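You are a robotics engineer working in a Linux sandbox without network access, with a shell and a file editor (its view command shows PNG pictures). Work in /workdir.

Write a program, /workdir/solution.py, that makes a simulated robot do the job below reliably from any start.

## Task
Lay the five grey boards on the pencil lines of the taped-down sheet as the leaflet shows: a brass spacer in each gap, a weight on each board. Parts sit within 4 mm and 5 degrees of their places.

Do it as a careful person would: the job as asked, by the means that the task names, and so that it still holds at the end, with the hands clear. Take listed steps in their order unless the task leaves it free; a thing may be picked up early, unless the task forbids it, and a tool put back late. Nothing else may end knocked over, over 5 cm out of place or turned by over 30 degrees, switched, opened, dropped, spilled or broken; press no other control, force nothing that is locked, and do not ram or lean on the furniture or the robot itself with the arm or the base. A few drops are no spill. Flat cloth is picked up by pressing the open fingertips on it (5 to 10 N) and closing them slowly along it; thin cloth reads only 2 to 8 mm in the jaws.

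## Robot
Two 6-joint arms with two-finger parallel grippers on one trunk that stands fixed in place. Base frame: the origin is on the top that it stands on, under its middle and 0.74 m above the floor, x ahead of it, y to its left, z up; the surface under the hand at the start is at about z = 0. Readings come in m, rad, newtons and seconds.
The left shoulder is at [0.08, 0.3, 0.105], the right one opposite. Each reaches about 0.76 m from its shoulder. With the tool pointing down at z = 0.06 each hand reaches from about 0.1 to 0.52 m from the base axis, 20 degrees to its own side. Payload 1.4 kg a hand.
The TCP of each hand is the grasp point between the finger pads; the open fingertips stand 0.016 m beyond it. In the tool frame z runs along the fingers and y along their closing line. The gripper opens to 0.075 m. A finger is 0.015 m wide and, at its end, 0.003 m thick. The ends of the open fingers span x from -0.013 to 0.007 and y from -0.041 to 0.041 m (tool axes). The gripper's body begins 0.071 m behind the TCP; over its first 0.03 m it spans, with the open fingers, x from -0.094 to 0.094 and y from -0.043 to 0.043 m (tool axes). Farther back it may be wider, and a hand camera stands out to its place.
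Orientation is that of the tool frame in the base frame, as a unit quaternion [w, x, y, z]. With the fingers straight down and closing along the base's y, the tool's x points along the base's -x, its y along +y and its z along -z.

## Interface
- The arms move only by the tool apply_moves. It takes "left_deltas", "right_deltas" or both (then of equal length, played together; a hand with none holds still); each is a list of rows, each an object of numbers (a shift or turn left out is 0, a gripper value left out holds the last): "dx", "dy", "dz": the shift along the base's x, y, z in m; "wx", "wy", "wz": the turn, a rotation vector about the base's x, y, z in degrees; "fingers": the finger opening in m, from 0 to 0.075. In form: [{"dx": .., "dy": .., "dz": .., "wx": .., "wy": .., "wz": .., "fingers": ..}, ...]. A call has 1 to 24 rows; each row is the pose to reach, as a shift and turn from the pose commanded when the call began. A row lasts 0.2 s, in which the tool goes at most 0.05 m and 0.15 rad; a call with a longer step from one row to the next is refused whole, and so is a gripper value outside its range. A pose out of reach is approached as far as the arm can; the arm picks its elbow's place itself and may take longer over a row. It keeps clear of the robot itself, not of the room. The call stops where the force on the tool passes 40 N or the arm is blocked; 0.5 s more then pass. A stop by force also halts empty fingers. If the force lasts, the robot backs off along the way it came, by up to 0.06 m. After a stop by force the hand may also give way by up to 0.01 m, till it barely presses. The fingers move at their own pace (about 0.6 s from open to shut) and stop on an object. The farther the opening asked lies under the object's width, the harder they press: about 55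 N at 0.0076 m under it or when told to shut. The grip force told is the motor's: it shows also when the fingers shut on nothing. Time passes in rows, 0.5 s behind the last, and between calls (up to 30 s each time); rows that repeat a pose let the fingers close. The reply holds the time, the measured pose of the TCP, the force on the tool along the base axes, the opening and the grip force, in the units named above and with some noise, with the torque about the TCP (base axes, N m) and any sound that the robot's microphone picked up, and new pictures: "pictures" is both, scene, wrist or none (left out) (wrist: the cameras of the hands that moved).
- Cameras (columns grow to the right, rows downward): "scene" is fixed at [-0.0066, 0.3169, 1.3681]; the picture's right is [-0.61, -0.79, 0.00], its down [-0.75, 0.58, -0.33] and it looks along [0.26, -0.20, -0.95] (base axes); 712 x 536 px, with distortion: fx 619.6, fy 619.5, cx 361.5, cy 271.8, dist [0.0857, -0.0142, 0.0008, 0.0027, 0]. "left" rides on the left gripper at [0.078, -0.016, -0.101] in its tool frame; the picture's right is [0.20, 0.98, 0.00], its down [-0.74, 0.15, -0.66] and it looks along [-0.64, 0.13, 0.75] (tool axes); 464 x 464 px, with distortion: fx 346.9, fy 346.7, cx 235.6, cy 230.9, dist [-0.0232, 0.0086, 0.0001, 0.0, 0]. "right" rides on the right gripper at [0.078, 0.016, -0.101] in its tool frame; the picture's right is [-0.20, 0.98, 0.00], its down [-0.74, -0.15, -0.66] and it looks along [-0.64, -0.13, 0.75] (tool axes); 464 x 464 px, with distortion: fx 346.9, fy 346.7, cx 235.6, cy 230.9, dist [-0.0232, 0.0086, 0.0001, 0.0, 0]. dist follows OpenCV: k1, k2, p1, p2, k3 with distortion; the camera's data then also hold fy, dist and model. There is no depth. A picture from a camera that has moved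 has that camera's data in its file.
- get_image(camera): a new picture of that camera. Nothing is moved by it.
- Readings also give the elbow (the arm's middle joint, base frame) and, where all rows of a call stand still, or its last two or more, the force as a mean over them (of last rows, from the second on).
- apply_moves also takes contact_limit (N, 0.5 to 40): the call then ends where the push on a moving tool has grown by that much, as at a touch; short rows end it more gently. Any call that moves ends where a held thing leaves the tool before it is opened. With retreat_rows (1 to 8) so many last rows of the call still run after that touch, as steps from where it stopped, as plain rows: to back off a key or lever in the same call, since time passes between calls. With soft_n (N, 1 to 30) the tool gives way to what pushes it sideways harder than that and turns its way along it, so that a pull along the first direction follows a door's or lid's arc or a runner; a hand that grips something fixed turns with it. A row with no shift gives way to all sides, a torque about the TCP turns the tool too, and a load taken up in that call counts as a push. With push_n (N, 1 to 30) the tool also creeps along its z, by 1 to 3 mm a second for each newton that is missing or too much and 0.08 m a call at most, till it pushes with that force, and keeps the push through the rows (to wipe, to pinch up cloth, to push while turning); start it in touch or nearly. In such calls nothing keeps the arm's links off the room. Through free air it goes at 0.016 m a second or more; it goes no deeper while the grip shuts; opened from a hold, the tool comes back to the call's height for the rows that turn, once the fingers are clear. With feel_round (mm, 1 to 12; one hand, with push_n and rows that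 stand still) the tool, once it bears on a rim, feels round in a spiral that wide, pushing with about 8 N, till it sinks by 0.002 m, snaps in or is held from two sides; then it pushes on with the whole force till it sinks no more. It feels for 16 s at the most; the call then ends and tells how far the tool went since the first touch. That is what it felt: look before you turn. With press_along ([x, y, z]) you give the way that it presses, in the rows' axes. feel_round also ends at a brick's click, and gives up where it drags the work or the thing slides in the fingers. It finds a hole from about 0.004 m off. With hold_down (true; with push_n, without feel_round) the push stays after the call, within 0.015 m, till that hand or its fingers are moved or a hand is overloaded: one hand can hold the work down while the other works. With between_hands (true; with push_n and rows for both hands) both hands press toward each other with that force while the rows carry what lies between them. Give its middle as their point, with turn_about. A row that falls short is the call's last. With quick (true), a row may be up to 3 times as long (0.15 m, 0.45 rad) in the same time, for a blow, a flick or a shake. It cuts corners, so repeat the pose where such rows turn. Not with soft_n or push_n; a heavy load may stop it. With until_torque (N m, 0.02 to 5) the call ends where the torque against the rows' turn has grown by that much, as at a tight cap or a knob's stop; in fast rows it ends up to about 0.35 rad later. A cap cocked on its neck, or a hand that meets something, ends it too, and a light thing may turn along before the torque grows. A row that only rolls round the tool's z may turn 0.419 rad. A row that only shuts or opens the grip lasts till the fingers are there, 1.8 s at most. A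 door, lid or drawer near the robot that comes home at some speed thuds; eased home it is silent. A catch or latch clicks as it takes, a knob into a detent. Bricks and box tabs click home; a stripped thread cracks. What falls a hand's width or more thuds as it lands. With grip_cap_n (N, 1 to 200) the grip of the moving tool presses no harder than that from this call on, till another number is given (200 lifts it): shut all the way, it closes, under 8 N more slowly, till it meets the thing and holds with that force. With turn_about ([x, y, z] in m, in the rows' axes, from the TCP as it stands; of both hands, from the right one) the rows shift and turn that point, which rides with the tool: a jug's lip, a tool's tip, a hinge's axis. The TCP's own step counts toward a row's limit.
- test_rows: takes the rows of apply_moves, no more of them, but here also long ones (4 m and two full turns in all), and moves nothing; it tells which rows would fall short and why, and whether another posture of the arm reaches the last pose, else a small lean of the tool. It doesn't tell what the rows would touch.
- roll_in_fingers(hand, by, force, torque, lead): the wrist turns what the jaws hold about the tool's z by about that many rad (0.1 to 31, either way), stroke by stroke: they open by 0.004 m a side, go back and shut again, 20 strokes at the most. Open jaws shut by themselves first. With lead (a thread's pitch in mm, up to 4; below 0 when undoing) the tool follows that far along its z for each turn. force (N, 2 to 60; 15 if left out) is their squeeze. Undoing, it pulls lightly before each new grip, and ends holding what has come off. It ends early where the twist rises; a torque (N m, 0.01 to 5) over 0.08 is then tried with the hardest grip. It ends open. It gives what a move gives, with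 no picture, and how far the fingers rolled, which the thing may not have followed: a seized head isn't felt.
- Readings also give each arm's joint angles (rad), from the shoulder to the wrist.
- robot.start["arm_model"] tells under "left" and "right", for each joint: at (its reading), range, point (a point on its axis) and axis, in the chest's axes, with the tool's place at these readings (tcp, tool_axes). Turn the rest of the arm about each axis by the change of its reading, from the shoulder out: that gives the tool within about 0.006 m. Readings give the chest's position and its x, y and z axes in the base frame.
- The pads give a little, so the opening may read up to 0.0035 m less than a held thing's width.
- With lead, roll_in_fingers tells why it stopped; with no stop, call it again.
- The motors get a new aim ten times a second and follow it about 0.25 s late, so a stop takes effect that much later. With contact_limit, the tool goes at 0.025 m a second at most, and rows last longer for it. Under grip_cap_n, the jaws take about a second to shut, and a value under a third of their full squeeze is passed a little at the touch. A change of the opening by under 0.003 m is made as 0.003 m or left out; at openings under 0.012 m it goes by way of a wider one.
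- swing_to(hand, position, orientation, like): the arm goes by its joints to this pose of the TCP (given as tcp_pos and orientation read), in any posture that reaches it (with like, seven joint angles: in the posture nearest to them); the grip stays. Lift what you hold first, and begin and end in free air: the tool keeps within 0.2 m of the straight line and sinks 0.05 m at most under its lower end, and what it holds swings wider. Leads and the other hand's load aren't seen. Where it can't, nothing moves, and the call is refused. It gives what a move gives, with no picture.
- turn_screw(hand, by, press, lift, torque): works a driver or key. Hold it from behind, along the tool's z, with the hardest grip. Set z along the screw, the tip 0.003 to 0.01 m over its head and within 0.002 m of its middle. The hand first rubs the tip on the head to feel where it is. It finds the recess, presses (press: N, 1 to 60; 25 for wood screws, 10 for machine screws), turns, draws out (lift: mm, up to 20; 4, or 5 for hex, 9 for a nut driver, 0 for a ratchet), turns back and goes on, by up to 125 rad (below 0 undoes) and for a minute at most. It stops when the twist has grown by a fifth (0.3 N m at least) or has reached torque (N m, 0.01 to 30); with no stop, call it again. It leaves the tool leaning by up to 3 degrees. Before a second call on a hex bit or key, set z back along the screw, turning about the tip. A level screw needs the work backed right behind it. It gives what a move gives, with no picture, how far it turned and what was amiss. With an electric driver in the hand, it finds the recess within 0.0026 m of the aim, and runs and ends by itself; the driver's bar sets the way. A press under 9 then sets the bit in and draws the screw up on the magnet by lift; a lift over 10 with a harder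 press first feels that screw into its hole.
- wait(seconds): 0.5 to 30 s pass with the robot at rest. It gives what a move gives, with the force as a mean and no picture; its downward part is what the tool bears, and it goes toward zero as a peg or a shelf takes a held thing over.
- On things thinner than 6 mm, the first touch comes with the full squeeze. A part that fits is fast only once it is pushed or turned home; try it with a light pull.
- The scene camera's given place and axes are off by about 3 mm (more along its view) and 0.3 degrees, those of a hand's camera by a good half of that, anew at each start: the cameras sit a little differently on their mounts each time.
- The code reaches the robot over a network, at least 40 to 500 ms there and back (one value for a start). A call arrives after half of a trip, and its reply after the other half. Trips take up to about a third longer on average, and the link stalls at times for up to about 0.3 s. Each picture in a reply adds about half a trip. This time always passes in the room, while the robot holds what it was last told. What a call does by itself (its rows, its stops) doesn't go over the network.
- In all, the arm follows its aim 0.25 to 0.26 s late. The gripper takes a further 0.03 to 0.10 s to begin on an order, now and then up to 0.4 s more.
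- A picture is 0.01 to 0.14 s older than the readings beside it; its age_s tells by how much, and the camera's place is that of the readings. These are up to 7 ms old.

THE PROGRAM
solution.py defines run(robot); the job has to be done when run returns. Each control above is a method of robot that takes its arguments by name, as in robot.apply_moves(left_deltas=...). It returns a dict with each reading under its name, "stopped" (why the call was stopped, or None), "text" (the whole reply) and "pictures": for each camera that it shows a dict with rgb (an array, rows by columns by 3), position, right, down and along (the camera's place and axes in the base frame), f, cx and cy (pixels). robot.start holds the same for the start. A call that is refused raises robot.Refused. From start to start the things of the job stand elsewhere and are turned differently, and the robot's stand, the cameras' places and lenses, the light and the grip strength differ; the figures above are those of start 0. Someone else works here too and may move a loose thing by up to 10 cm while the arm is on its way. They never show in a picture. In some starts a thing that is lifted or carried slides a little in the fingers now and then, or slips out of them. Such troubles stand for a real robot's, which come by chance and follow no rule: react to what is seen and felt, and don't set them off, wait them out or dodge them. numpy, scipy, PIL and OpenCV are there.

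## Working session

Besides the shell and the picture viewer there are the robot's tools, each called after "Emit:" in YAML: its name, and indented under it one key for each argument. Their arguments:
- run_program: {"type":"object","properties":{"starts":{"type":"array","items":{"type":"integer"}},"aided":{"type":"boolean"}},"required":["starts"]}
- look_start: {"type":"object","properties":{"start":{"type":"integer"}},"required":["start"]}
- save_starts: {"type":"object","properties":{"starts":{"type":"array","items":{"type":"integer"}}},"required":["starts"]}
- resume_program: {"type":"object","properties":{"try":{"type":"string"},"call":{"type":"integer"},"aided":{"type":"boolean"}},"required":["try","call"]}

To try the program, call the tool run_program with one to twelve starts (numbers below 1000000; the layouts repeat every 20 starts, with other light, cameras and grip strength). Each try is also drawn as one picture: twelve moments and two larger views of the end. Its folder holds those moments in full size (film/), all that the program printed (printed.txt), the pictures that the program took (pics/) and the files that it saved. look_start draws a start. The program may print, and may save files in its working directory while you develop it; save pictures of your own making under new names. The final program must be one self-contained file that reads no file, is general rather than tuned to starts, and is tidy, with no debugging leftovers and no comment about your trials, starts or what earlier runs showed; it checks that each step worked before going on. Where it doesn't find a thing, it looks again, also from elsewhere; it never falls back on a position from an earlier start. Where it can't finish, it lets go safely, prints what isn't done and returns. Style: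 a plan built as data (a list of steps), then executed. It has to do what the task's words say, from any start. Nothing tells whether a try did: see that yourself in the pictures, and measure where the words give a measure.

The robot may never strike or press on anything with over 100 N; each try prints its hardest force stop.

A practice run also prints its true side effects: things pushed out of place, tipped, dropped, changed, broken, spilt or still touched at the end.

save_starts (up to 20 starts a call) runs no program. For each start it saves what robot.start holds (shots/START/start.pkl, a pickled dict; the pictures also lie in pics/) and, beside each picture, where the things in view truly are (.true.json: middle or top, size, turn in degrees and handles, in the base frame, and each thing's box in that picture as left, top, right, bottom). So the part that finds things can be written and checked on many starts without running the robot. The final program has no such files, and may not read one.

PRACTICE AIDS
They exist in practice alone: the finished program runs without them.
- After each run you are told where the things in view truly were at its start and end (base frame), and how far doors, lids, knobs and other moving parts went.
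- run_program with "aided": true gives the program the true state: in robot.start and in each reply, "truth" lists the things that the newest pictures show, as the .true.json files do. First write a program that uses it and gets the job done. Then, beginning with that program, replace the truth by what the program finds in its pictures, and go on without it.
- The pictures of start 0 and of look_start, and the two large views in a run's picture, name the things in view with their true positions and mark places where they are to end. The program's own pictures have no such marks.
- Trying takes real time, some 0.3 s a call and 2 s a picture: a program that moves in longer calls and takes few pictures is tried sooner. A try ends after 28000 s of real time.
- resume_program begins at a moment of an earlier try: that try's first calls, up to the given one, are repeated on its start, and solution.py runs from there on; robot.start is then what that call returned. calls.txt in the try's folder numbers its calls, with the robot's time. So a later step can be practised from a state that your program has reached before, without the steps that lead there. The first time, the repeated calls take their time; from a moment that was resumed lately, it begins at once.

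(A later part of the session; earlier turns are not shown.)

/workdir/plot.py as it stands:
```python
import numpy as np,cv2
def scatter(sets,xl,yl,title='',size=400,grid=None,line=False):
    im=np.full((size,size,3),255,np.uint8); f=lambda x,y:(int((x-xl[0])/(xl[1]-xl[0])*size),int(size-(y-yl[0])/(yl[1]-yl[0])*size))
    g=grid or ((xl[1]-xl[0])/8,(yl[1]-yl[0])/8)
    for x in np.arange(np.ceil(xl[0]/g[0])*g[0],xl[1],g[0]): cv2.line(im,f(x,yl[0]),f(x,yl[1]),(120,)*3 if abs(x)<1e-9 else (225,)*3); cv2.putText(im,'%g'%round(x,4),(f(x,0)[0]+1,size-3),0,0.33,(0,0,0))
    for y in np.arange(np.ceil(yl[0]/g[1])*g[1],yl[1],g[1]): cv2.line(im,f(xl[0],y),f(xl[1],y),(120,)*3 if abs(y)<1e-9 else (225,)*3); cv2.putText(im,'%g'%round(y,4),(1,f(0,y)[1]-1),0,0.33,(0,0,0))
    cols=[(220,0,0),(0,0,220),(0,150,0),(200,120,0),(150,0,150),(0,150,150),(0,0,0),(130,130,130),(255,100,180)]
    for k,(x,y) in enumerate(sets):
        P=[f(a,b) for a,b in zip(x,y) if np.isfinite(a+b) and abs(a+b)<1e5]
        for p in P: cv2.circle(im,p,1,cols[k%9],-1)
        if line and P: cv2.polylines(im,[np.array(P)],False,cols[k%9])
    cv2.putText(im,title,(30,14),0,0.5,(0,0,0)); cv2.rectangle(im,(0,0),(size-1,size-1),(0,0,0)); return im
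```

```bash
cd /workdir && cat src/p5_things.py
```

```text
# ---------------------------------------------------------------- the things

@dataclass(eq=False)
class Kind:
    """A sort of thing: its shape, and the poses in which it may rest over a spot of the table."""
    name: str
    solids: list
    mass: float
    rests: list
    symmetries: np.ndarray

    @property
    def stuff(self):
        return self.solids[0].stuff

    @cached_property
    def core(self):
        """Points well inside the parts that are made of the thing's main stuff."""
        shares = grid(*[np.linspace(-0.4, 0.4, n) for n in (4, 3, 2)])
        return np.vstack([
            shares * solid.size * ([0.75, 0.75, 1] if solid.round else 1) + solid.corners.mean(0)
            for solid in self.solids if solid.stuff == self.stuff])


@dataclass(eq=False)
class Thing:
    """`measured`: seen closely since it was last touched; `laid`: and found to lie well.

    A wall that has `fallen` may lean on anything or lie on other boards.
    """
    kind: Kind
    pose: np.ndarray
    fallen: bool = False
    laid: bool = False
    measured: bool = False

    @property
    def middle(self):
        return carried(self.pose, self.kind.core.mean(0))

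    @property
    def flat(self):
        return self.kind.stuff == "card" and abs(self.pose[2, 2]) > 0.95 and not self.fallen

    def hulls(self, frame=np.eye(4)):
        return [carried(frame @ self.pose, solid.corners) for solid in self.kind.solids]


def resting(solids, rotation, height=0.0):
    """The pose in which a turned shape stands over the origin."""
    corners = np.vstack([solid.corners for solid in solids]) @ rotation.T
    middle = solids[0].corners.mean(0) @ rotation.T
    return pose(rotation, [-middle[0], -middle[1], height - corners[:, 2].min()])


def board_kind(name, x, y, rests):
    solids = [Solid((x, y, BOARD), -BOARD / 2, stuff="card")]
    return Kind(name, solids, 0.02, [resting(solids, *rest) for rest in rests],
                pose(turn(np.pi * np.array([0 * X, X, Y, Z]))))


def weight_kind(name, diameter, mass):
    solids = [Solid((diameter, diameter, 0.0256), 0, True, "iron", 0.7 * MM),
              Solid((0.0177, 0.0177, 0.0089), 0.0346, True, "brass", 0.5 * MM),
              Solid((0.01, 0.01, 0.009), 0.0256, True)]
    return Kind(name, solids, mass, [resting(solids, about(X, tilt * DEG)) for tilt in (0, 90)],
                pose(about(Z, np.arange(0, 360, 10) * DEG)))


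def spacer_kind():
    solids = [Solid((0.0257, 0.0113, 0.0187), 0.004, stuff="brass", bevel=1.2 * MM),
              Solid((0.07, 0.0218, 0.0023), 0.002, stuff="brass", bevel=0.8 * MM),
              Solid((0.07, 0.0054, 0.002), 0, stuff="brass")]
    leans = [0 * X, 0.5 * X, 0.3 * Y, 105 * DEG * X]
    return Kind("spacer", solids, 0.08, [resting(solids, turn(lean)) for lean in leans],
                pose(about(Z, np.array([0, np.pi]))))


FLAT, HOLDER_HEIGHT = np.eye(3), 0.025
FLOOR = board_kind("floor board", *FLOOR_SIZE, [(about(X, 90 * DEG), 0.006), (FLAT, 0)])
LONG_WALL = board_kind("long wall", FLOOR_SIZE[0], WALL_HEIGHT, [(FLAT, 0.02), (FLAT, 0)])
SHORT_WALL = board_kind("short wall", FLOOR_SIZE[1], WALL_HEIGHT, [(FLAT, 0.02), (FLAT, 0)])
LARGE_WEIGHT = weight_kind("large weight", 0.0515, 0.43)
SMALL_WEIGHT = weight_kind("small weight", 0.0294, 0.16)
SPACER = spacer_kind()
WALLS = [LONG_WALL, SHORT_WALL]
WALL_LEANS = [(0 * X, height) for height in (BOARD, 0.012, 0.023)]
WALL_LEANS += [(lean * DEG, 0) for lean in (7 * Y, 15 * Y, 25 * Y, 25 * X, 50 * X, 72 * X)]
NUMBERS = {FLOOR: 1, LONG_WALL: 2, SHORT_WALL: 2, LARGE_WEIGHT: 1, SMALL_WEIGHT: 4, SPACER: 4}
FAMILIES = [[LARGE_WEIGHT, SMALL_WEIGHT], [SPACER], WALLS, [FLOOR]]


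def by_face(kind, frame):
    """Whether a thing is known by one face alone: lying boards are, as their rims are dim."""
    return kind.stuff == "card" and abs(frame[2, 2]) > 0.3


def outline(view, kind, frame, spacing=5.0):
    """Points on a thing's outline in a view: for each stuff the points and outward normals."""
    rims, found = [], {}
    for solid in kind.solids:
        corners = solid.kernel
        if by_face(kind, frame):
            corners = corners[4:] if (view.place - frame[:3, 3]) @ frame[:3, 2] > 0 else corners[:4]
        corners = carried(frame, corners)
        pixels = view.project(corners)
        order = cv2.convexHull(pixels.astype(np.float32), returnPoints=False).ravel()
        order = np.r_[order, order[0]]
        sides = np.diff(pixels[order], axis=0)
        rims.append((solid, corners[order], pixels[order], unit(sides)[:, ::-1] * [1, -1],
                     np.r_[0, np.cumsum(length(sides))]))
    lowest = HOLDER_HEIGHT if kind is FLOOR and not by_face(kind, frame) else -np.inf
    for solid, corners, pixels, normals, run in (rim for rim in rims if rim[0].stuff):
        stations = np.linspace(0, run[-1], int(np.clip(run[-1] / spacing, 16, 90)), endpoint=False)
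        stations += stations[1] / 2
        normals = normals[np.clip(np.searchsorted(run, stations) - 1, 0, len(normals) - 1)]
        points = np.stack([np.interp(stations, run, column) for column in corners.T], -1)
        points += solid.bevel * normals @ view.camera[:3, :2].T
        spots, shown = view.project(points), points[:, 2] > lowest
        for other, _, rim, outward, _ in rims:
            if other is not solid and other.stuff != "iron":
                beyond = ((spots[:, None] - rim[:-1]) * outward).sum(-1).max(1)
                shown &= beyond > view.pixels_for(other.bevel, frame[:3, 3]) - 0.1
        found.setdefault(solid.stuff, []).append(np.c_[points, normals][shown])
    return {stuff: np.vstack(rows) for stuff, rows in found.items()}


def seek_edges(view, stuff, pixels, normals, reach, innermost):
    """How far out along the normals a stuff ends, whether it does, and where that can be seen."""
    offsets = np.arange(-reach - 4, reach + 4.1, 0.5 if reach < 5 else 1.0)
    scan = pixels[:, None] + offsets[:, None] * normals[:, None]
    span, rows = round(3 / (offsets[1] - offsets[0])), np.arange(len(pixels))
    free = ndimage.minimum_filter1d(view.on(view.free, scan), span + 1, axis=1)
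    inside = np.cumsum(view.on(view.stuff[stuff], scan), axis=1) / span
    fall = np.zeros(inside.shape)
    fall[:, span:-span] = 2 * inside[:, span:-span] - inside[:, :-2 * span] - inside[:, 2 * span:]
    best = (fall * free - 0.4 * np.abs(offsets) / (reach + 4)).argmax(1)
    found, seen = (fall * free)[rows, best] > 0.45, free[:, len(offsets) // 2]
    if reach >= 5:
        return offsets[best] + 0.5, found, seen
    along = normals[:, None, ::-1] * [1, -1]
    colours = np.mean([sample(view.smooth, scan + k * along) for k in (-1.2, 0, 1.2)], axis=0)
    change = length(ndimage.gaussian_filter1d(colours, 1.2, axis=1, order=1, mode="nearest"))
    change *= np.abs(offsets - offsets[best, None]) < (5 if innermost else 3)
    if innermost:
        crest = (change >= ndimage.maximum_filter1d(change, 3, axis=1)) & (change > 0.013)
        best, found = crest.argmax(1), found & crest.any(1)
    else:
        best = change.argmax(1)
    best = np.clip(best, 1, len(offsets) - 2)
    before, top, after = (change[rows, best + k] for k in (-1, 0, 1))
    fine = np.clip(0.5 * (after - before) / (2 * top - before - after + 1e-9), -1, 1)
    return offsets[best] + 0.5 * fine, found, seen


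def outline_misses(view, kind, frame, reach, pivot):
    """For a thing's outline in a view: slopes, misses in pixels, found and seen."""
    parts = []
    for stuff, rows in outline(view, kind, frame).items():
        points, normals = rows[:, :3], rows[:, 3:]
        edges = seek_edges(view, stuff, view.project(points), normals, reach, by_face(kind, frame))
        parts.append((view.slopes(points, normals, pivot), *edges))
    return [np.concatenate(column) for column in zip(*parts)]


def trusted(misses, found, reach):
    """Weights for misses that were sought so many pixels far; large ones count little."""
    scale = max(0.4 * reach, 0.8)
    return found / (1 + (misses / scale) ** 2) ** 2 / scale ** 2 / 2


def fit(thing, views, spread, reach=0.012, pivot=None):
    """Where a thing's outline fits views best, and the share of it that they bear out.

    It is sought up to `reach` away, and each view may be shifted by about its doubt.
    """
    start = shift(thing.pose[:3, 3] if pivot is None else pivot)
    body = inverse(start) @ thing.pose

    def misses_in(frame, radius, offsets):
        for view, offset in zip(views, np.reshape(offsets, (-1, 3))):
            pixels, moved = max(view.pixels_for(radius, frame[:3, 3]), 2.0), shift(offset) @ frame
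            misses = outline_misses(view, thing.kind, moved @ body, round(pixels), moved[:3, 3])
            yield pixels, *misses

    def measure(frame, radius, *offsets):
        parts = []
        for own, result in zip(np.eye(len(views)), misses_in(frame, radius, offsets)):
            pixels, slopes, misses, found, _ = result
            parts.append((np.hstack([slopes, np.kron(own, slopes[:, 3:])]), misses,
                          trusted(misses, found, pixels)))
        return [np.concatenate(column) for column in zip(*parts)]

    radii = [reach * share for share in (1, 1, 0.7, 0.5, 0.3, 0.2, 0.1)] + [0, 0]
    doubts = np.repeat([view.doubt for view in views], 3)
    frame, offsets = refine(start, measure, np.r_[spread, doubts], radii)
    borne, in_sight = 0, 0.1
    for view, (_, _, misses, found, seen) in zip(views, misses_in(frame, 0, offsets)):
        scale = 0.9 + view.pixels_for(0.5 * MM, frame[:3, 3])
        borne += (found * seen * np.exp(-(misses / scale) ** 2 / 2)).mean()
        in_sight += seen.mean()
    return frame @ body, borne / in_sight


def rest_spread(thing, height=0.004):
    """How far a thing that was roughly found may be turned and shifted."""
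    tilt = 0.3 if thing.kind is SPACER or thing.fallen else 0.03
    return np.array([tilt, tilt, 0.3, 0.02, 0.02, 0.008 if thing.fallen else height])


def unblocked(room, views, thing):
    """The views without what covers a thing, or would merge with it from behind."""
    def hinders(view, other):
        if other.flat or thing.flat:
            return not other.flat
        nearer = length(other.middle - view.place) < length(thing.middle - view.place)
        return nearer or other.kind.stuff in [solid.stuff for solid in thing.kind.solids]

    others = [other for other in room.things if other is not thing]
    return [view.past([other for other in others if hinders(view, other)]) for view in views]


def best_views(room, views, thing, count=3):
    """The nearest views that show most of a thing."""
    core = carried(thing.pose, thing.kind.core)
    views = unblocked(room, [view for view in views if view.shows(core).mean() > 0.4], thing)
    views.sort(key=lambda view: -view.shows(core).mean() / length(view.place - thing.middle))
    return [view for view in views[:count] if view.shows(core).mean() > 0.4]


def covered(views, kind, points):
    """The share of some points on which a view shows a kind's stuff, summed over views."""
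    return sum(view.shows(points, view.stuff[kind.stuff]).mean(-1) for view in views)


def lacking(kind, things):
    return sum(thing.kind is kind for thing in things) < NUMBERS[kind]


def likest(family, frame, views, others):
    """The thing of a family that fits best about a pose, and how well.

    In doubt it is of a kind that the other things lack, and else a wall is short.
    """
    tries = []
    for kind in family:
        thing = Thing(kind, frame)
        thing.pose, borne = fit(thing, views, rest_spread(thing))
        favour = 0.15 * lacking(kind, others) - 0.05 * (kind is LONG_WALL)
        tries.append((borne + favour, thing, borne))
    return max(tries, key=lambda entry: entry[0])[1:]


def identify(room, family, spot, views):
    """The thing of a family that best explains the views near a spot, and how well it does."""
    span = 0.012 if family[0].stuff != "card" else 0.036
    base = spot * [1, 1, 0] + room.ground(spot) * Z
    shifts = pose(place=base + grid(*[np.linspace(-span, span, 7)] * 2, [0]))
    yaws = pose(about(Z, np.arange(0, 360, 15) * DEG))
    tries = []
    for kind in family:
        rests = kind.rests[1:] if kind.stuff == "card" and base[2] else kind.rests
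        for rank, rest in enumerate(rests):
            turns = yaws[:1 if kind.solids[0].round else 12] if rest[2, 2] > 0.999 else yaws
            frames = shifts[:, None] @ turns @ rest
            shares = covered(views, kind, carried(frames, kind.core))
            shares -= length(frames[..., :2, 3] - spot[:2])
            if kind.stuff == "card":
                shares -= 0.7 * covered(views, kind, carried(frames, 1.5 * kind.core))
            for column in np.argsort(-shares.max(0))[:2]:
                guess = Thing(kind, frames[shares[:, column].argmax(), column])
                frame, borne = fit(guess, views, rest_spread(guess))
                tries.append((frame, borne - 0.03 * (rank > 0)))
    return likest(family, max(tries, key=lambda entry: entry[1])[0], views, room.things)


def identify_fallen(room, family, spot, views):
    """Likewise for a wall that lies anyhow; it has to explain card that nothing known explains."""
    bare = [view.past(room.things) for view in views]
    places = spot * [1, 1, 0] + grid(*[np.linspace(-0.066, 0.066, 12)] * 2, [0])
    grounds = np.unique(room.ground(places))
    yaws, tries = pose(about(Z, np.arange(0, 360, 15) * DEG)), []
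    for kind, (lean, height), ground in itertools.product(family, WALL_LEANS, grounds):
        rest = resting(kind.solids, turn(lean), ground + height)
        frames = shift(places)[:, None] @ yaws[:24 if lean.any() else 12] @ rest
        cores = carried(frames, kind.core)
        shares = (covered(views, kind, cores) + covered(bare, kind, cores)
                  - covered(bare, kind, carried(frames, 1.5 * kind.core)))
        for column in np.argsort(-shares.max(0))[:2]:
            guess = Thing(kind, frames[shares[:, column].argmax(), column], fallen=True)
            guess.pose, borne = fit(guess, views, rest_spread(guess))
            new = covered(bare, kind, carried(guess.pose, kind.core)) > 0.15 * len(views)
            tries.append((guess, borne * new - 0.15 / len(views)))
    return max(tries, key=lambda entry: entry[1])


def detect(room, family, views, spots, method=identify):
    """Add to the room the things of a family that views show near some spots."""
    kind = family[0]
    xs, ys = (np.arange(column.min() - 0.04, column.max() + 0.04, 0.004) for column in spots.T[:2])
    points = grid(xs, ys, [0]).reshape(len(xs), len(ys), 3)
    wanted = KDTree(spots).query(points)[0] < 0.045
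    points[..., 2] = room.ground(points) + carried(kind.rests[0], kind.core.mean(0))[2]
    votes, voters = np.zeros(points.shape[:2]), np.full(points.shape[:2], 3.0)
    for view in views:
        view = view.past([thing for thing in room.things
                          if thing.kind.stuff == kind.stuff or not thing.flat])
        pixels = view.project(points)
        say = view.on(view.free, pixels) / length(points - view.place) ** 2
        votes += say * view.on(view.stuff[kind.stuff], pixels)
        voters += say
    votes = wanted * ndimage.gaussian_filter(votes / voters, 3 if kind.stuff == "card" else 1.2)
    for _ in range(16):
        peak = np.unravel_index(votes.argmax(), votes.shape)
        if votes[peak] < 0.3:
            break
        spot = points[peak]
        votes[length(points - spot) < (0.045 if kind.stuff == "card" else 0.022)] = 0
        near = [view for view in views if view.shows(spot, view.stuff[kind.stuff])]
        near = best_views(room, near, Thing(kind, shift(spot * [1, 1, 0]) @ kind.rests[0]))
        if not near:
            continue
        thing, borne = method(room, family, spot, near)
        if borne < (0.6 if kind.stuff == "card" else 0.52):
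            continue
        near = best_views(room, views, thing) or near
        if fit(thing, near, rest_spread(thing))[1] > 0.35 and admit(room, thing):
            for solid in thing.kind.solids:
                votes[solid.distance(carried(inverse(thing.pose), points)) < 0.012] = 0


def detect_at_places(room, views, least):
    """Add to the room the things that lie near their places, if views bear them out so well."""
    for guess in reversed(room.places):
        taken = any(overlap(guess, thing) > 0.3 for thing in room.things)
        if not taken and (near := best_views(room, views, guess)):
            frame, borne = fit(guess, near, rest_spread(guess, 0.002) / 2)
            if borne > least and covered(near, guess.kind, carried(frame, guess.kind.core)) > 0.3:
                admit(room, Thing(guess.kind, frame))


def detect_floor(room, views, spots):
    """Seek the floor board on the sheet; this comes first, for its halves look like walls."""
    on_sheet = [thing for thing in room.things if room.ground(thing.middle)]
    if room.ground(spots).any() and lacking(FLOOR, on_sheet):
        doubtful = [thing for thing in on_sheet if thing.kind in WALLS and not thing.laid]
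        room.things = [thing for thing in room.things if thing not in doubtful]
        detect(room, [FLOOR], views, spots[room.ground(spots) > 0])


def overlap(thing, other):
    """The share of a thing that lies in another one, or close by it if they are of one stuff."""
    core = carried(inverse(other.pose) @ thing.pose, thing.kind.core)
    away = np.min([solid.distance(core) for solid in other.kind.solids], axis=0)
    return (away < (0.008 if thing.kind.stuff == other.kind.stuff else 0)).mean()


def admit(room, thing):
    """Add a thing to the room if it can be where it seems to be; tells whether it can.

    A fallen wall may lie on other boards. A loose one that it wholly covers is that wall itself.
    """
    x, y, z = carried(inverse(room.sheet), thing.middle)
    rivals = [other for other in room.things if not thing.fallen or other.kind.stuff != "card"]
    beyond = x < TABLE_NEAR + z or y > TABLE_LEFT - 0.02
    if beyond or any(overlap(thing, other) > 0.3 for other in rivals):
        return False
    room.things = [other for other in room.things if other.laid or overlap(other, thing) < 0.9]
    room.things.append(thing)
    return True


def take_stock(room, views, spots):
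    """Bring the room's things up to date with views of the region round some spots.

    A laid part that seems to have moved is only marked, to be measured closely.
    """
    for thing in list(room.things):
        near, others = best_views(room, views, thing), set(room.things) - {thing}
        if not near or length(spots - thing.middle * [1, 1, 0]).min() > 0.04:
            continue
        frame, borne = fit(thing, near, rest_spread(thing, 0.002) / 2, 0.008)
        if thing.laid:
            corners = thing.kind.solids[0].corners * (not thing.kind.solids[0].round)
            moved = length((carried(frame, corners) - carried(thing.pose, corners))[:, :2]).max()
            thing.laid = thing.measured = borne > 0.45 and moved < 1.8 * MM
        elif borne < 0.5 or (thing.kind in WALLS
                             and likest(WALLS, frame, near, others)[0].kind is not thing.kind):
            room.things.remove(thing)
        else:
            thing.pose, thing.measured = frame, False
    detect_at_places(room, views, 0.65)
    detect_floor(room, views, spots)
    for family in 2 * FAMILIES:  # what is found at first explains what hides the rest
        detect(room, family, views, spots)
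    detect_at_places(room, views, 0.52)
    if missing := [kind for kind in WALLS if lacking(kind, room.things)]:
        detect(room, missing, views, spots, identify_fallen)
    for thing in room.things:
        local = carried(inverse(thing.pose), room.unseen)
        room.clear_away(thing.kind.solids[0].distance(local) < 0.035)
    for view in views:
        carve(room, view)


def carve(room, view):
    """Mark as free the space through which a view shows the table or something low on it."""
    parts = view.stuff["wood"] | view.stuff["brass"] | view.stuff["iron"]
    parts = ndimage.binary_dilation(parts, iterations=3)
    hulls = [hull for thing in room.things for hull in thing.hulls() if hull[:, 2].max() < 0.06]
    low = view.stuff["table"] | parts | view.shadow(room.mat + hulls, 4)
    low = (cv2.medianBlur(low.astype(np.uint8), 3) > 0) & view.free
    cells = room.unseen
    inside = view.on(ndimage.distance_transform_edt(low), view.project(cells))
    room.clear_away(inside > view.pixels_for(0.005 + view.doubt, cells))
```

```bash
cd /workdir && cat t174.py; cat dl.py; cat dev_log.py; ls -la votes.pkl
```

```text
# per-cell votes for the whole run
from dl import *
import dl,os,multiprocessing as mp
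def one(run):
    d=data(run); E=d['views']; job=jobat(run,0); room=Room(d['sheet'],job.arms); cells=room.unseen; idx=np.argwhere(room.full); keep=(cells[:,2]<.13)&(cells[:,0]<.76)&(cells[:,0]>-.1)&(abs(cells[:,1])<.7); cells,idx=cells[keep],idx[keep]; out=[]
    first=max(i for i,e in enumerate(E) if e['tag']=='calibrate')+1
    for i in range(first,min(len(E),110 if run.endswith('256') else 200)):
        e=E[i]
        if e['name']!='scene' and e['tag']!='look_round': continue
        nxt=next((x for x in E[i:] if x['name']!='scene' and x['tag']!='look_round'),E[-1]); things=[Thing(KK[n],p) for n,p,*_ in (e if e['name']=='scene' else nxt)['things']]
        view=mkview(e,mat=room.mat*(e['name']!='scene')); view.doubt=.005 if e['name']=='scene' else .002
        parts=ndimage.binary_dilation(view.stuff["wood"]|view.stuff["brass"]|view.stuff["iron"],iterations=3)
        hulls=[h for t in things for h in t.hulls() if h[:,2].max()<.06]
        low=view.stuff["table"]|parts|view.shadow(room.mat+hulls,4); low=(cv2.medianBlur(low.astype(np.uint8),3)>0)&view.free
        px=view.project(cells); th=view.on(ndimage.distance_transform_edt(low),px)>view.pixels_for(.005+view.doubt,cells)
        out.append((i,e['name'],np.packbits(th),np.packbits(view.on(view.free&~low,px)),np.packbits(view.on(view.free&~low&view.stuff['card'],px))))
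    r=dict(run=run,idx=idx.astype(np.int16),votes=out,sheet=d['sheet'],things=[(t.kind.name,t.pose) for t in job.room.things]); dl._D.clear(); return r
runs=[r for r in sorted(os.listdir('runs')) if r[:3] in('037','038','040','043','046','047') and os.path.exists(f'runs/{r}/data.pkl')]
with mp.Pool(2) as p: R=p.map(one,runs,1)
pickle.dump(R,open('votes.pkl','wb')); print(len(R))
import pickle,glob,json,time,sys
for _f in sorted(glob.glob('/workdir/src/p*.py')): exec(compile(open(_f).read(),_f,'exec'))
import lib0
from lib0 import sheetof
from plot import scatter
np.set_printoptions(precision=2,suppress=True,linewidth=170)
def alltruth(n):
    out=[]
    for f in glob.glob(f'/workdir/shots/{n%20}/pics/*.true.json'):
        for t in json.load(open(f))['things']:
            if not any(o['name']==t['name'] and length(np.array(o['centre'])-t['centre'])<0.004 for o in out): out.append(t)
    return out
SHEETS=[(.375,.06),(.375,.16),(.375,.16),(.375,.16),(.325,.01),(.375,.26),(.225,.16),(.325,.21),(.375,.06),(.375,.06),(.375,.01),(.375,.26),(.375,.06),(.375,.26),(.375,.16),(.375,.06),(.275,.11),(.275,.21),(.325,.06),(.375,.26)]
def toworld(sheet,n): return sheet@inverse(shift(*SHEETS[n%20],SHEET_HEIGHT))
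def mkview(e,white=None,mat=()):
    p=dict(e['picture'],rgb=cv2.imdecode(e['picture']['rgb'],1)); v=View(p,e['camera'],e['white'] if white is None else white,e['hand'],mat=mat); v.tag=e['tag']; v.name=e['name']; v.e=e; return v
class FakeRobot:
    def __init__(s,n): s.start=pickle.load(open(f'/workdir/shots/{n%20}/start.pkl','rb'))
def mkarms(n,d=None):
    arms=[Arm(FakeRobot(n),k) for k in('left','right')]
    for a in arms:
        if d and a.name in d: a.errors=d[a.name]['errors']; a.nominal_mount=d[a.name]['mount']; a.white=d[a.name]['white']
    return arms
def loadrun(run):
    d=pickle.load(open(f'/workdir/runs/{run}/data.pkl','rb')); n=int(run.split('start')[1]); V=[]
    for e in d['views']:
        if e['tag']=='cal': continue
        v=mkview(e)
        if e['name']=='scene': v=mkview(e,paper_white(v,d['sheet'])); v.doubt=0.005
        V.append(v)
    W=toworld(d['sheet'],n); T=alltruth(n)
    for t in T: t['at']=carried(W,t['centre'])
    return d,V,T
def show(v,gamma=0.75): return (255*np.clip(v.smooth*0.9,0,1)**gamma).astype(np.uint8)
RUNS=[f'007_start{n}' for n in (0,1,3,5,10,11,12,13,16,18)]
KN={'grey floor board':FLOOR,'long wall board':LONG_WALL,'short wall board':SHORT_WALL,'brass spacer':SPACER,'large iron weight':LARGE_WEIGHT,'small iron weight':SMALL_WEIGHT}
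KK={k.name:k for k in KN.values()}
def bbmid(th):
    c=np.vstack([s.corners for s in th.kind.solids]); return carried(th.pose,(c.min(0)+c.max(0))/2)
def overlay(v,things,ctr=None,half=60,z=3,col=(255,0,0)):
    c=np.array([232,232.]) if ctr is None else v.project(ctr); x0,y0=(c-half).round()
    A=np.array([[z,0,(-x0+.5)*z-.5],[0,z,(-y0+.5)*z-.5]]); im=cv2.warpAffine(show(v),A,(int(2*half*z),)*2,flags=cv2.INTER_CUBIC)
    for th in things:
        for st,rows in outline(v,th.kind,th.pose,2).items():
            for u in v.project(rows[:,:3])@A[:,:2].T+A[:,2]: cv2.circle(im,tuple(np.rint(u*16).astype(int)),14,col,-1,cv2.LINE_AA,4)
    return im
def compare(things,T):
    used=set(); out=[]
    for t in T:
        if t['name'] not in KN: continue
        c=[th for th in things if th.kind is KN[t['name']] and length(bbmid(th)-t['at'])<0.03]
        if not c: out.append(f"MISS {t['name']} {t['centre']}"); continue
        th=c[0]; used.add(th); e=(bbmid(th)-t['at'])*1e3; tilt=np.degrees(np.arccos(min(1,abs(th.pose[2,2]) if th.kind.stuff=='card' else th.pose[2,2])))
        if length(e)>4 or abs(tilt-t['tilt'])>8: out.append(f"{th.kind.name} {e.round(1)} {round(tilt)} {t['tilt']}")
    for th in things:
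        if th not in used: out.append(f"EXTRA {th.kind.name} {(th.middle*1e3).round()}")
    return '; '.join(out)
def heightmap(room,things=()):
    h=np.zeros(ROOM_CELLS[:2]); ij=np.rint((room.unseen-ROOM_CORNER)/CELL).astype(int); np.maximum.at(h,(ij[:,0],ij[:,1]),room.unseen[:,2])
    im=cv2.applyColorMap(np.clip(h/0.3*255,0,255).astype(np.uint8),cv2.COLORMAP_TURBO)[::-1,::-1,::-1]; im=cv2.resize(im,None,fx=3,fy=3,interpolation=cv2.INTER_NEAREST).copy()
    px=lambda P:np.rint(np.c_[(ROOM_CELLS[1]-.5-(P[:,1]-ROOM_CORNER[1])/CELL)*3,(ROOM_CELLS[0]-.5-(P[:,0]-ROOM_CORNER[0])/CELL)*3]).astype(np.int32)
    cv2.polylines(im,[px(carried(room.sheet,rectangle(MAT,MAT)))],True,(255,255,255))
    for th in room.things: cv2.polylines(im,[cv2.convexHull(px(np.vstack(th.hulls())))],True,(255,255,0))
    return im
def runtruth(d,upto=10**9):
    out=[]
    for e in d['views'][:upto]:
        for t in e['truth'] or []:
            if not any(o['name']==t['name'] and length(np.array(o['centre'])-t['centre'])<0.004 for o in out): out.append(dict(t))
    return out
def firstsurvey(run):
    d=pickle.load(open(f'/workdir/runs/{run}/data.pkl','rb')); n=int(run.split('start')[1]); E=d['views']
    i0=max(i for i,e in enumerate(E) if e['tag']=='calibrate')+1; i1=i0+1
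    while i1<len(E) and E[i1]['tag']=='look_round': i1+=1
    sc=mkview(E[i0]); sc=mkview(E[i0],paper_white(sc,d['sheet'])); sc.doubt=0.005
    T=runtruth(d,i1); W=toworld(d['sheet'],n)
    for t in T: t['at']=carried(W,t['centre'])
    V=[mkview(e) for e in E[i0+1:i1]]
    for i,v in enumerate(V): v.index=i0+1+i
    return d,sc,V,T
_D={}
def data(run):
    import os,gzip; f=f'/workdir/runs/{run}/data.pkl'
    if run not in _D: _D[run]=pickle.load(open(f,'rb') if os.path.exists(f) else gzip.open(f[:-8]+'small.gz'))
    return _D[run]
def rview(run,i):
    d=data(run); e=d['views'][i]; v=mkview(e,mat=[carried(d['sheet'],rectangle(MAT,MAT))]*(not __import__('os').environ.get('NOMAT'))); v.index=i; v.run=run
    if 'drift' in e: v.camera=inverse(e['drift'])@v.camera
    v.W=toworld(d['sheet'],int(run.split('start')[1])); return v
def truething(v,kind,near):
    c=[t for t in v.e['truth'] if KN.get(t['name']) is kind]
    if not c: return None
    t=min(c,key=lambda t:length(carried(v.W,t['centre'])-near)); at=carried(v.W,t['centre'])
    if length(at-near)>0.03: return None
    R=v.W[:3,:3]@about(Z,(t['yaw']+90)*DEG)
    if kind is FLOOR and t['tilt']>60: R=R@about(X,90*DEG)
    th=Thing(kind,pose(R)); th.pose[:3,3]+=at-bbmid(th); th.t=t; return th
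def jobat(run,call):
    """offline job restored at the checkpoint nearest to a call"""
    d=data(run); n=int(run.split('start')[1]); k=min(d['points'],key=lambda c:abs(c-call)); p=pickle.loads(d['points'][k]); job=Job(FakeRobot(n))
    for a,e,(pic,free) in zip(job.arms,p['arms'],p['sights']):
        a.__dict__.update(e); a.sight=View(dict(pic,rgb=np.zeros((464,464,3),np.uint8)),np.eye(4)); a.sight.free=np.unpackbits(free)[:464*464].reshape(464,464)>0
    job.room=Room(p['sheet'],job.arms,p['white']); job.room.full=np.unpackbits(p['full'])[:job.room.full.size].reshape(ROOM_CELLS)>0
    job.room.things=[Thing(KK[nm],e[0],*([False]*(len(e)==3)+e[1:])) for nm,*e in p['things']]; job.layout=Layout(p['sheet']); job.layout.parts={PLAN[k]:job.room.things[i] for k,i in p['parts'].items()}
    return job
def listing(room): return '; '.join('%s %s t%.0f'%(t.kind.name[0]+t.kind.name.split()[-1][:2],(t.middle*1e3).round(),np.arccos(min(1,abs(t.pose[2,2])))/DEG) for t in room.things)


import pickle, time, traceback
LOG=[]; EV=[]; STATE={}
def note(*a):
    EV.append(' '.join(str(x) for x in a)); open('events.txt','a').write('%5d %6.0f '%(STATE['robot'].n,STATE['robot'].t)+EV[-1]+'\n')
class Spy:
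    def __init__(s,r): s.r=r; s.start=r.start; s.n=0; s.t=0; s.truth=None
    def __getattr__(s,k):
        if k.startswith('__'): raise AttributeError(k)
        f=getattr(s.r,k)
        if k=='Refused': return f
        def g(**kw):
            r=f(**kw); s.n+=1; s.t=r.get('t',s.t) or s.t
            if k=='get_image': s.truth=r.get('truth')
            odd=[l for l in r['text'].split('\n') if not l.startswith(('t:','left_','right_','chest','left joints allow','right joints allow','stops so far'))] if k!='get_image' else []
            if odd or r.get('stopped'): note('STOP' if r.get('stopped') else 'TEXT',r.get('stopped'),' | '.join(odd)[:400],r.get('left_width'),r.get('right_width'))
            s.last=r
            return r
        return g
    def __reduce__(s): return (int,())
def keep(v,arm=None):
    job=STATE.get('job'); v.index=len(LOG)
    LOG.append(dict(tag=STATE.get('tag'),picture=dict(v.picture,rgb=cv2.imencode('.png',v.picture['rgb'])[1]),camera=v.camera,hand=v.hand_hulls,name=arm.name if arm else 'scene',white=None if arm is None else arm.white,
      joints=None if arm is None else arm.joints,aim=None if arm is None else arm.aim,tool=None if arm is None else arm.tool,width=None if arm is None else arm.width,truth=STATE['robot'].truth,call=STATE['robot'].n,
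      things=[(t.kind.name,t.pose.copy(),t.laid,arm is not None and t is arm.holding) for t in job.room.things] if job and job.room else []))
_vi=View.__init__
def _init(s,picture,camera,white=None,hand=(),doubt=2*MM,mat=()): _vi(s,picture,camera,white,hand,doubt,mat); s.hand_hulls=hand
View.__init__=_init
_hv=hand_view
def hand_view(arm,mat=()):
    v=_hv(arm,mat); keep(v,arm); return v
_sv=scene_view
def scene_view(arms,white=None):
    v=_sv(arms,white); keep(v); LOG[-1]['white']=white; return v
def f1(v,k=1e3): return '['+' '.join('%.1f'%(x*k) for x in v)+']'
def wrap(name,after=None,tag=True):
    f=globals()[name]
    def g(*a,**k):
        old=STATE.get('tag')
        if tag: STATE['tag']=name
        try: r=f(*a,**k)
        finally: STATE['tag']=old
        if after: after(r,*a,**k)
        return r
    globals()[name]=g
def _fit(r,thing,views,spread,reach=0.012,pivot=None):
    if STATE.get('tag')=='locate' or STATE.get('tag')=='put' and (reach==0.005 or r[1]>0.55):
        d=difference(r[0],thing.pose); note('  fit',STATE['tag'],thing.kind.name,[v.index for v in views],'%.2f'%r[1],f1(d[3:]),f1(d[:3],1/DEG))
    STATE.setdefault('fits',[]).append((STATE.get('tag'),thing.kind.name,[v.index for v in views],thing.pose,r[0],r[1])) if STATE.get('tag') in('locate','put') else 0
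wrap('fit',_fit,False)
def _sight(r,room,arm):
    LOG[-1]['drift']=r[1]
wrap('sight',_sight,False)
wrap('calibrate',lambda r,room,arm:note('calibrated',arm.name,len(LOG)))
wrap('look_round',lambda r,room,*a:note('stock',len(LOG),' '.join(sorted(t.kind.name[0]+t.kind.name.split()[-1][:2] for t in room.things))) or [note('PRINT fallen',t.kind.name,f1(t.middle),'t%.0f'%(np.arccos(min(1,abs(t.pose[2,2])))/DEG)) for t in room.things if t.fallen])
wrap('best_move',lambda m,*a:note('MOVE',m.thing.kind.name,f1(m.thing.middle),m.arm.name,'cost %.0f'%m.cost,'tilt %.0f'%(np.arccos(min(1,-m.tool[2,2]))/DEG),'w',m.grip.width,'final' if m.final else 'relay'))
wrap('locate'); wrap('put',lambda r,room,arm,*a:note('  put')); wrap('pick',lambda r,room,m:note('  picked, width',m.arm.width)); wrap('push',lambda r,room,arm,thing,grip,out,end:note('  pushed',arm.name,out,'tilt %.0f'%(np.arccos(min(1,-(end@grip.tool)[2,2]))/DEG),'miss [] []'))
_ease=Arm.ease
def ease(s,tools,shake=1.8,rest=8,**o):
    _ease(s,tools,shake,rest,**o); STATE.setdefault('ease',[]).append((s.name,STATE.get('tag'),s.load,shake,rest,tools[-1],s.tool,s.postures(tools[-1]),s.joints,s.aim,s.trim.copy(),STATE['robot'].n))
Arm.ease=ease
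_adv=Job.advance
def checkpoint(job):
    STATE.setdefault('points',{})[STATE['robot'].n]=pickle.dumps(dict(sheet=job.room.sheet,white=job.room.white,full=np.packbits(job.room.full),things=[(t.kind.name,t.pose,t.fallen,t.laid,t.measured) for t in job.room.things],looks=[PLAN.index(r) for r in job.looks],
        parts={PLAN.index(k):job.room.things.index(t) for k,t in job.layout.parts.items()},
        arms=[{k:v for k,v in a.__dict__.items() if k not in('robot','sight','holding')} for a in job.arms],sights=[(dict(a.sight.picture,rgb=None),np.packbits(a.sight.free)) for a in job.arms]))
def advance(s,step):
    checkpoint(s); note('ADVANCE',str(step)[4:]); _adv(s,step)
_me=Job.measure
def measure(s,thing):
    _me(s,thing); L=s.layout
    for step in [k for k,t in L.parts.items() if t is thing]:
        g=L.goal(step); d=difference(inverse(g)@nearest_like(L.parts[step],g),np.eye(4)); note('  => fault %.2f'%L.miss(step),f1(d[3:]),f1(d[:3],1/DEG))
Job.advance=advance; Job.measure=measure
_rev=Job.review
def review(s):
    checkpoint(s); note('REVIEW'); _rev(s); note('flagged',*[PLAN.index(k) for k,t in s.layout.parts.items() if not t.laid])
Job.review=review
_print=print
def print(*a):
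    import sys; e=sys.exc_info()[1]; note('PRINT',*a)
    if e is not None and not isinstance(e,Trouble): note('CRASH',traceback.format_exc()[-1500:])
_ji=Job.__init__
def _jinit(s,robot): _ji(s,robot); STATE['job']=s
Job.__init__=_jinit
def restore(job,blob):
    d=pickle.loads(blob); KK={k.name:k for k in GRIPS}
    for a,e,(p,free) in zip(job.arms,d['arms'],d['sights']):
        a.__dict__.update(e); a.sight=View(dict(p,rgb=np.zeros((464,464,3),np.uint8)),np.eye(4)); a.sight.free=np.unpackbits(free)[:464*464].reshape(464,464)>0
    job.room=Room(d['sheet'],job.arms,d['white']); job.room.full=np.unpackbits(d['full'])[:job.room.full.size].reshape(ROOM_CELLS)>0
    job.room.things=[Thing(KK[n],e[0],*([False]*(len(e)==3)+e[1:])) for n,*e in d['things']]; job.looks={PLAN[w] for w in d['looks']}; job.layout=Layout(d['sheet']); job.layout.parts={PLAN[k]:job.room.things[i] for k,i in d['parts'].items()}
    job.room.places=[Thing(s.kind,job.layout.place(s)) for s in PLAN if isinstance(s,Lay)]
_tr=travel
def travel(room,arm,goal,fingers=None):
    try: _tr(room,arm,goal,fingers)
    except NoWay:
        note('NOWAY',arm.name,f1(arm.joints,1/DEG),f1(goal,1/DEG)); STATE.setdefault('noway',[]).append(dict(name=arm.name,joints=arm.joints,goal=goal,full=np.packbits(room.full),things=[(t.kind.name,t.pose,t.laid) for t in room.things],held=arm.held if arm.holding else None)); raise
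RESUME=None; UPTO=None
_run=run
def run(robot):
    spy=STATE['robot']=Spy(robot)
    if UPTO: del PLAN[UPTO:]
    if RESUME:
        import base64,zlib; call,blob=min(RESUME.items(),key=lambda e:abs(e[0]-robot.start['t']))[1]; _ex=Job.execute; Job.execute=lambda s,plan:(restore(s,zlib.decompress(base64.b64decode(blob))),_ex(s,plan)); spy.n=call
        if not spy.start.get('pictures') or 'left' not in spy.start['pictures'] or 'right' not in spy.start['pictures']:
            fake=dict(right=[1,0,0],down=[0,1,0],along=[0,0,1],position=[0,0,0]); spy.start=dict(spy.start,pictures=dict(left=fake,right=fake))
    try: _run(spy)
    except Exception: note('CRASH',traceback.format_exc()[-1500:]); _print('crash')
    finally:
        job=STATE['job']; note('END',len(LOG),'views')
        data=dict(views=LOG,noway=STATE.get('noway'),fits=STATE.get('fits'),ease=STATE.get('ease'),points=STATE.get('points'),sheet=job.room.sheet if job.room else None,things=[(t.kind.name,t.pose,t.laid) for t in job.room.things] if job.room else [])
        for a in job.arms: data[a.name]=dict(errors=a.errors,sightings=a.sightings,mount=a.nominal_mount,white=a.white)
        pickle.dump(data,open('data.pkl','wb'))
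        import gzip; pickle.dump(dict(data,views=[dict(e,picture=dict(e['picture'],rgb=None)) for e in LOG]),gzip.open('small.gz','wb'))
-rw-r--r-- 1 agent agent 104940229 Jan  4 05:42 votes.pkl
```

```bash
cd /workdir && cat src/p8_handle.py
```

```text
# ---------------------------------------------------------------- handling things

SQUEEZE = {LARGE_WEIGHT: 40, SMALL_WEIGHT: 30, SPACER: 30, FLOOR: 20, LONG_WALL: 10, SHORT_WALL: 10}
PRESS = 2 * MM  # the arm gives by about a millimetre for each newton
SHUT = 1.3 * MM  # fingers that read less than this hold nothing
GOOD_FIT = 0.66
RUN_UP, PAD_GIVE = 0.006, 0.4 * MM
SPACER_CREEP = 2 * MM  # slanting fingers shove a spacer ahead by this, times the slant's sine
HOLD_SPREAD = np.array([1.5 * DEG, 4 * DEG, 1 * DEG, 1.5 * MM, 0.5 * MM, 1.5 * MM])


def above_ground(room, tool, width, least):
    """The tool pose, raised as far as needed to keep the fingertips so high over the ground."""
    tips = fingertips(tool, width)
    return shift(0, 0, max((room.ground(tips) + least - tips[:, 2]).max(), 0)) @ tool


def standoff(arm, tool):
    """The pose from which the fingers come in: as far back along them as the arm can go."""
    tools = tool @ shift(np.outer(np.linspace(-APPROACH, -0.014, 5), Z))
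    return tools[np.argmax(arm.solve(tools)[1] > 0.01)]


def come_in(room, arm, tool, opening, aim):
    """Bring the open fingers in along a tool pose, and end with an aim at or below it."""
    travel(room, arm, arm.postures(standoff(arm, tool)), opening)
    arm.settle(tool @ shift(0, 0, -0.014), 2.5 * MM)
    arm.ease(line(arm.tool, aim, 0.003), shake=1.3, rest=4)
    if length(difference(tool, arm.tool)[3:]) > 0.007:
        raise Trouble(f"the {arm.name} fingers met something")


def into_gap(room, thing, tool, opening):
    """The tool pose, shifted sideways if a fingertip would else come down on another board."""
    offsets = np.linspace(-0.007, 0.007, 29)
    tools = tool @ shift(np.outer(offsets, Y))
    faces = np.outer([-1, 1], opening / 2 + FINGER[0, 1:3]).ravel()
    tips = carried(tools, grid(FINGER[0, 3:], faces, FINGER[0, :1]))
    away = [beside(board, tips).min(1) for board in room.things if board.flat or board is thing]
    return tools[(np.minimum(np.min(away, axis=0), 0.003) - 0.05 * np.abs(offsets)).argmax()]


def levelled(tool, opening):
    """The tool pose, rolled about its lower fingertip so that the upper one reaches deeper."""
    tips, roll = fingertips(tool, opening), np.clip(tool[2, 1], -0.12, 0.12)
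    return turned(tool, tips[tips[:, 2].argmin()], about(unit(np.cross(Z, tool[:3, 1])), roll))


def squared(held):
    """A pose in the tool frame, after the pads have turned and centred the thing between them."""
    axis = held[:3, np.abs(held[1, :3]).argmax()]
    normal = np.cross(axis, Y) * np.sign(axis[1])
    held = pose(about(unit(normal), np.arcsin(length(normal)))) @ held
    return shift(0, -held[1, 3], 0) @ held


def pick(room, move):
    """Take hold of a thing and lift it; tells False if, seen closely, it needs another grip."""
    arm, thing, grip = move.arm, move.thing, move.grip
    grasp = inverse(thing.pose) @ move.tool
    drift = locate(room, arm, thing, close_ups(room, arm, thing, move.tool))
    tool = thing.pose @ grasp
    if access(room, arm, tool[None], grip.opening, thing)[0] == np.inf:
        return False
    if thing.kind in WALLS:
        tool = levelled(into_gap(room, thing, tool, grip.opening), grip.opening)
    tool, thing.measured = drift @ tool, False
    try:
        come_in(room, arm, above_ground(room, tool, grip.opening, 0), grip.opening,
                above_ground(room, tool, grip.opening, -PRESS))
        held = inverse(arm.tool) @ drift @ thing.pose
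        arm.grip(0, grip_cap_n=SQUEEZE[thing.kind])
        if not max(0.5 * grip.width - 0.004, SHUT) < arm.width < 1.4 * grip.width + 0.004:
            raise Trouble(f"the fingers did not get hold of the {thing.kind.name}")
    except Trouble:
        room.snags = np.vstack([room.snags, tool[:3, 3]])
        raise
    arm.holding, arm.held, thing.fallen = thing, squared(held), False
    arm.ease(line(arm.tool, shift(0, 0, LIFT) @ arm.tool, 0.004), shake=1.0, rest=0)
    return True


def check_hold(room, arm, chance):
    """Measure how the thing sits in the fingers, for it may slide; gives the look's drift."""
    view, drift = sight(room, arm)
    kind, view = arm.holding.kind, unblocked(room, [view], arm.holding)[0]
    views = [view.but(camera=arm.mount(), doubt=0.05 * MM)]
    held, borne = fit(Thing(kind, arm.held), views, HOLD_SPREAD, 0.005, 0 * X)
    to_beat = max(borne + 0.14, GOOD_FIT)
    for _ in range(20 * (borne < GOOD_FIT)):
        slid = nudged(np.eye(4), chance.normal(0, 3 * HOLD_SPREAD) * [0, 1, 0, 1, 0, 1]) @ arm.held
        other, better = fit(Thing(kind, slid), views, HOLD_SPREAD, 0.008, 0 * X)
        if better > max(borne, to_beat):
            held, borne = other, better
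    if borne > 0.35:
        arm.held, arm.holding.pose = held, arm.tool @ held
    return drift


def release_pose(room, arm, goal, exact):
    """The best tool pose in which to let go of the held thing; it leans a little if need be."""
    thing = arm.holding
    frames, extra = set_downs(thing.kind, goal, exact)
    upright = frames[:, None] @ thing.kind.symmetries @ inverse(arm.held)
    nearness = 1 / (1 + 20 * length(goal[:3, 3] - thing.middle))
    extra = extra[:, None] + 2 * nearness * length(difference(upright, arm.tool)[..., :3])
    for leans in ([0 * X], 3 * DEG * np.array([X, Y, -X, -Y])):
        tools = np.array([turned(upright, goal[:3, 3], turn(lean)) for lean in leans])
        costs = access(room, arm, tools, release_opening(thing.kind, arm.width), thing) + extra
        if costs.min() < np.inf:
            return tools[np.unravel_index(costs.argmin(), costs.shape)]
    raise Trouble(f"the {thing.kind.name} cannot be set down as it is held")


def put(room, arm, goal, exact, chance):
    """Set the held thing down and withdraw."""
    thing, drift = arm.holding, np.eye(4)
    travel(room, arm, raised(arm, arm.postures(release_pose(room, arm, goal, exact)), 0.035))
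    if thing.kind is not FLOOR:
        drift = check_hold(room, arm, chance)
    tool = release_pose(room, arm, goal, exact)
    if length(difference(tool, arm.tool)[:3]) > 15 * DEG:
        travel(room, arm, raised(arm, arm.postures(tool), 0.035))
    arm.settle(shift(0, 0, 0.009) @ drift @ above_ground(room, tool, arm.width, 0))
    if thing.kind is not FLOOR:
        drift = check_hold(room, arm, chance)
        tool = release_pose(room, arm, goal, exact)
    creep = SPACER_CREEP * (thing.kind is SPACER) * tool[:3, 2] * [1, 1, 0]
    tool = drift @ above_ground(room, shift(-1.5 * MM * Z - creep) @ tool, arm.width, 0.5 * MM)
    over = shift(0, 0, arm.tool[2, 3] - tool[2, 3]) @ tool
    arm.ease([over, over, *line(over, tool, 0.0015)], shake=1.3, rest=5)
    let_go(room, arm)
    thing.pose = goal if exact or thing.kind.stuff == "card" else inverse(drift) @ thing.pose


def let_go(room, arm):
    thing, arm.holding = arm.holding, None
    arm.relax()
    if thing.kind is FLOOR and abs(arm.tool[2, 1]) > 0.5:
        slip_out(room, arm)
    else:
        arm.grip(release_opening(thing.kind, arm.width + 0.001))
        arm.glide(standoff(arm, arm.tool), 0.006)


def slip_out(room, arm):
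    """Lower the floor board's near edge on the lower finger, and draw that out from under it."""
    tool = arm.tool
    arm.glide(above_ground(room, tool, WIDEST, 2 * MM), fingers=WIDEST)
    arm.grip(WIDEST)
    tips = fingertips(tool, WIDEST)
    tip, ahead = tips[tips[:, 2].argmin()], unit(tool[:3, 2] * [1, 1, 0])
    pitched = turned(tool, tip, about(np.cross(Z, ahead), np.array([20, 14, 8, 0]) * DEG))
    pitched = pitched[np.argmax(arm.solve(shift(0, 0, 0.02) @ pitched)[1] > 0.03)]
    pitched = above_ground(room, shift(0, 0, -0.02) @ pitched, WIDEST, 2 * MM)
    arm.glide(pitched)
    arm.glide(shift(-0.03 * ahead) @ pitched, 0.008)
    arm.glide(shift(-0.035 * ahead + 0.025 * Z) @ pitched)


def still_held(arm):
    """Whether the fingers, left to shut until they rest, still stop on something."""
    before = np.inf
    while SHUT < arm.width < before - 0.5 * MM:
        before = arm.width
        arm.grip(0)
    return arm.width > (SHUT if arm.holding.kind.stuff == "card" else 2 * SHUT)


def put_down_anywhere(room, arm):
    """Lower the held thing until it touches whatever is under it, and let go."""
    lowest = np.vstack(arm.holding.hulls())[:, 2].min()
    with suppress(Trouble):
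        arm.glide(shift(0, 0, room.ground(arm.tool[:3, 3]) - lowest) @ arm.tool, contact_limit=15)
    let_go(room, arm)


def nearest_like(thing, goal):
    """Of the poses that look the same as the thing's, the one nearest to a goal."""
    frames = thing.pose @ thing.kind.symmetries
    return frames[length(difference(frames, goal)[:, :3]).argmin()]


def best_push(room, arms, thing, goal, whim):
    """The arm, grip, edge and end pose of a push that helps a flat board to a goal, or None.

    A board that has little way to go but is askew is pushed past its goal, to be pushed back.
    """
    off = difference(inverse(goal) @ nearest_like(thing, goal), np.eye(4)) * [0, 0, 1, 1, 1, 0]
    thing.pose, yaw = goal @ nudged(np.eye(4), off), np.clip(-off[2], -0.4, 0.4)
    edges, pushes = np.array([X, Y, -X, -Y]), []
    beyond = edges @ about(Z, -off[2]) @ off[3:]
    ways = np.maximum(beyond, (0.2 * abs(yaw) + beyond) / 2)
    for outward, way in zip(edges, ways):
        if way < min(0.5 * ways.max() + 0.4 * MM, ways.max()):
            continue
        end = thing.pose @ pose(about(Z, yaw), -way * outward)
        grips = pushing_grips(thing.kind, outward)
        ends = np.array([thing.pose @ shift(RUN_UP * outward), end])
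        tools = ends[:, None] @ [grip.tool for grip in grips]
        tips = fingertips(shift(0, 0, 1.5 * MM) @ tools[0], grips[0].opening)
        blocked = room.clearance(tips, thing).min(-1) < 0.5 * MM
        for arm in arms:
            costs = access(room, arm, tools, grips[0].opening, thing).sum(0) + whim(arm, grips)
            costs += np.where(blocked, np.inf, [grip.cost for grip in grips])
            costs -= 40 * np.sqrt(way / MM)
            pushes.append((costs.min(), arm, grips[costs.argmin()], outward, end))
    cost, *how = min(pushes, key=lambda entry: entry[0])
    return how if cost < np.inf else None


def push(room, arm, thing, grip, outward, end):
    """Push a flat board by one edge with both fingertips."""
    drift = locate(room, arm, thing, close_ups(room, arm, thing, thing.pose @ grip.tool))
    start, thing.measured = drift @ thing.pose @ shift(RUN_UP * outward) @ grip.tool, False
    come_in(room, arm, start, grip.opening, shift(0, 0, -PRESS) @ start)
    ahead = -end[:3, :3] @ outward
    target = drift @ shift(PAD_GIVE * ahead) @ end @ grip.tool
    last, aim = shift(0, 0, -PRESS) @ start, shift(-MM * ahead - PRESS * Z) @ target
    for _ in range(6):
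        arm.ease(line(last, aim, 0.002), shake=1.0, rest=4)
        rest = difference(target, arm.tool) * [0, 0, 1, 1, 1, 0]
        if rest[3:] @ ahead < 0.4 * MM:
            break
        last, aim = aim, nudged(aim, 0.8 * rest)
    arm.glide(shift(-0.004 * ahead + 0.003 * Z) @ arm.tool, 0.003)
    arm.glide(standoff(arm, arm.tool), 0.006)
    thing.pose = end
```

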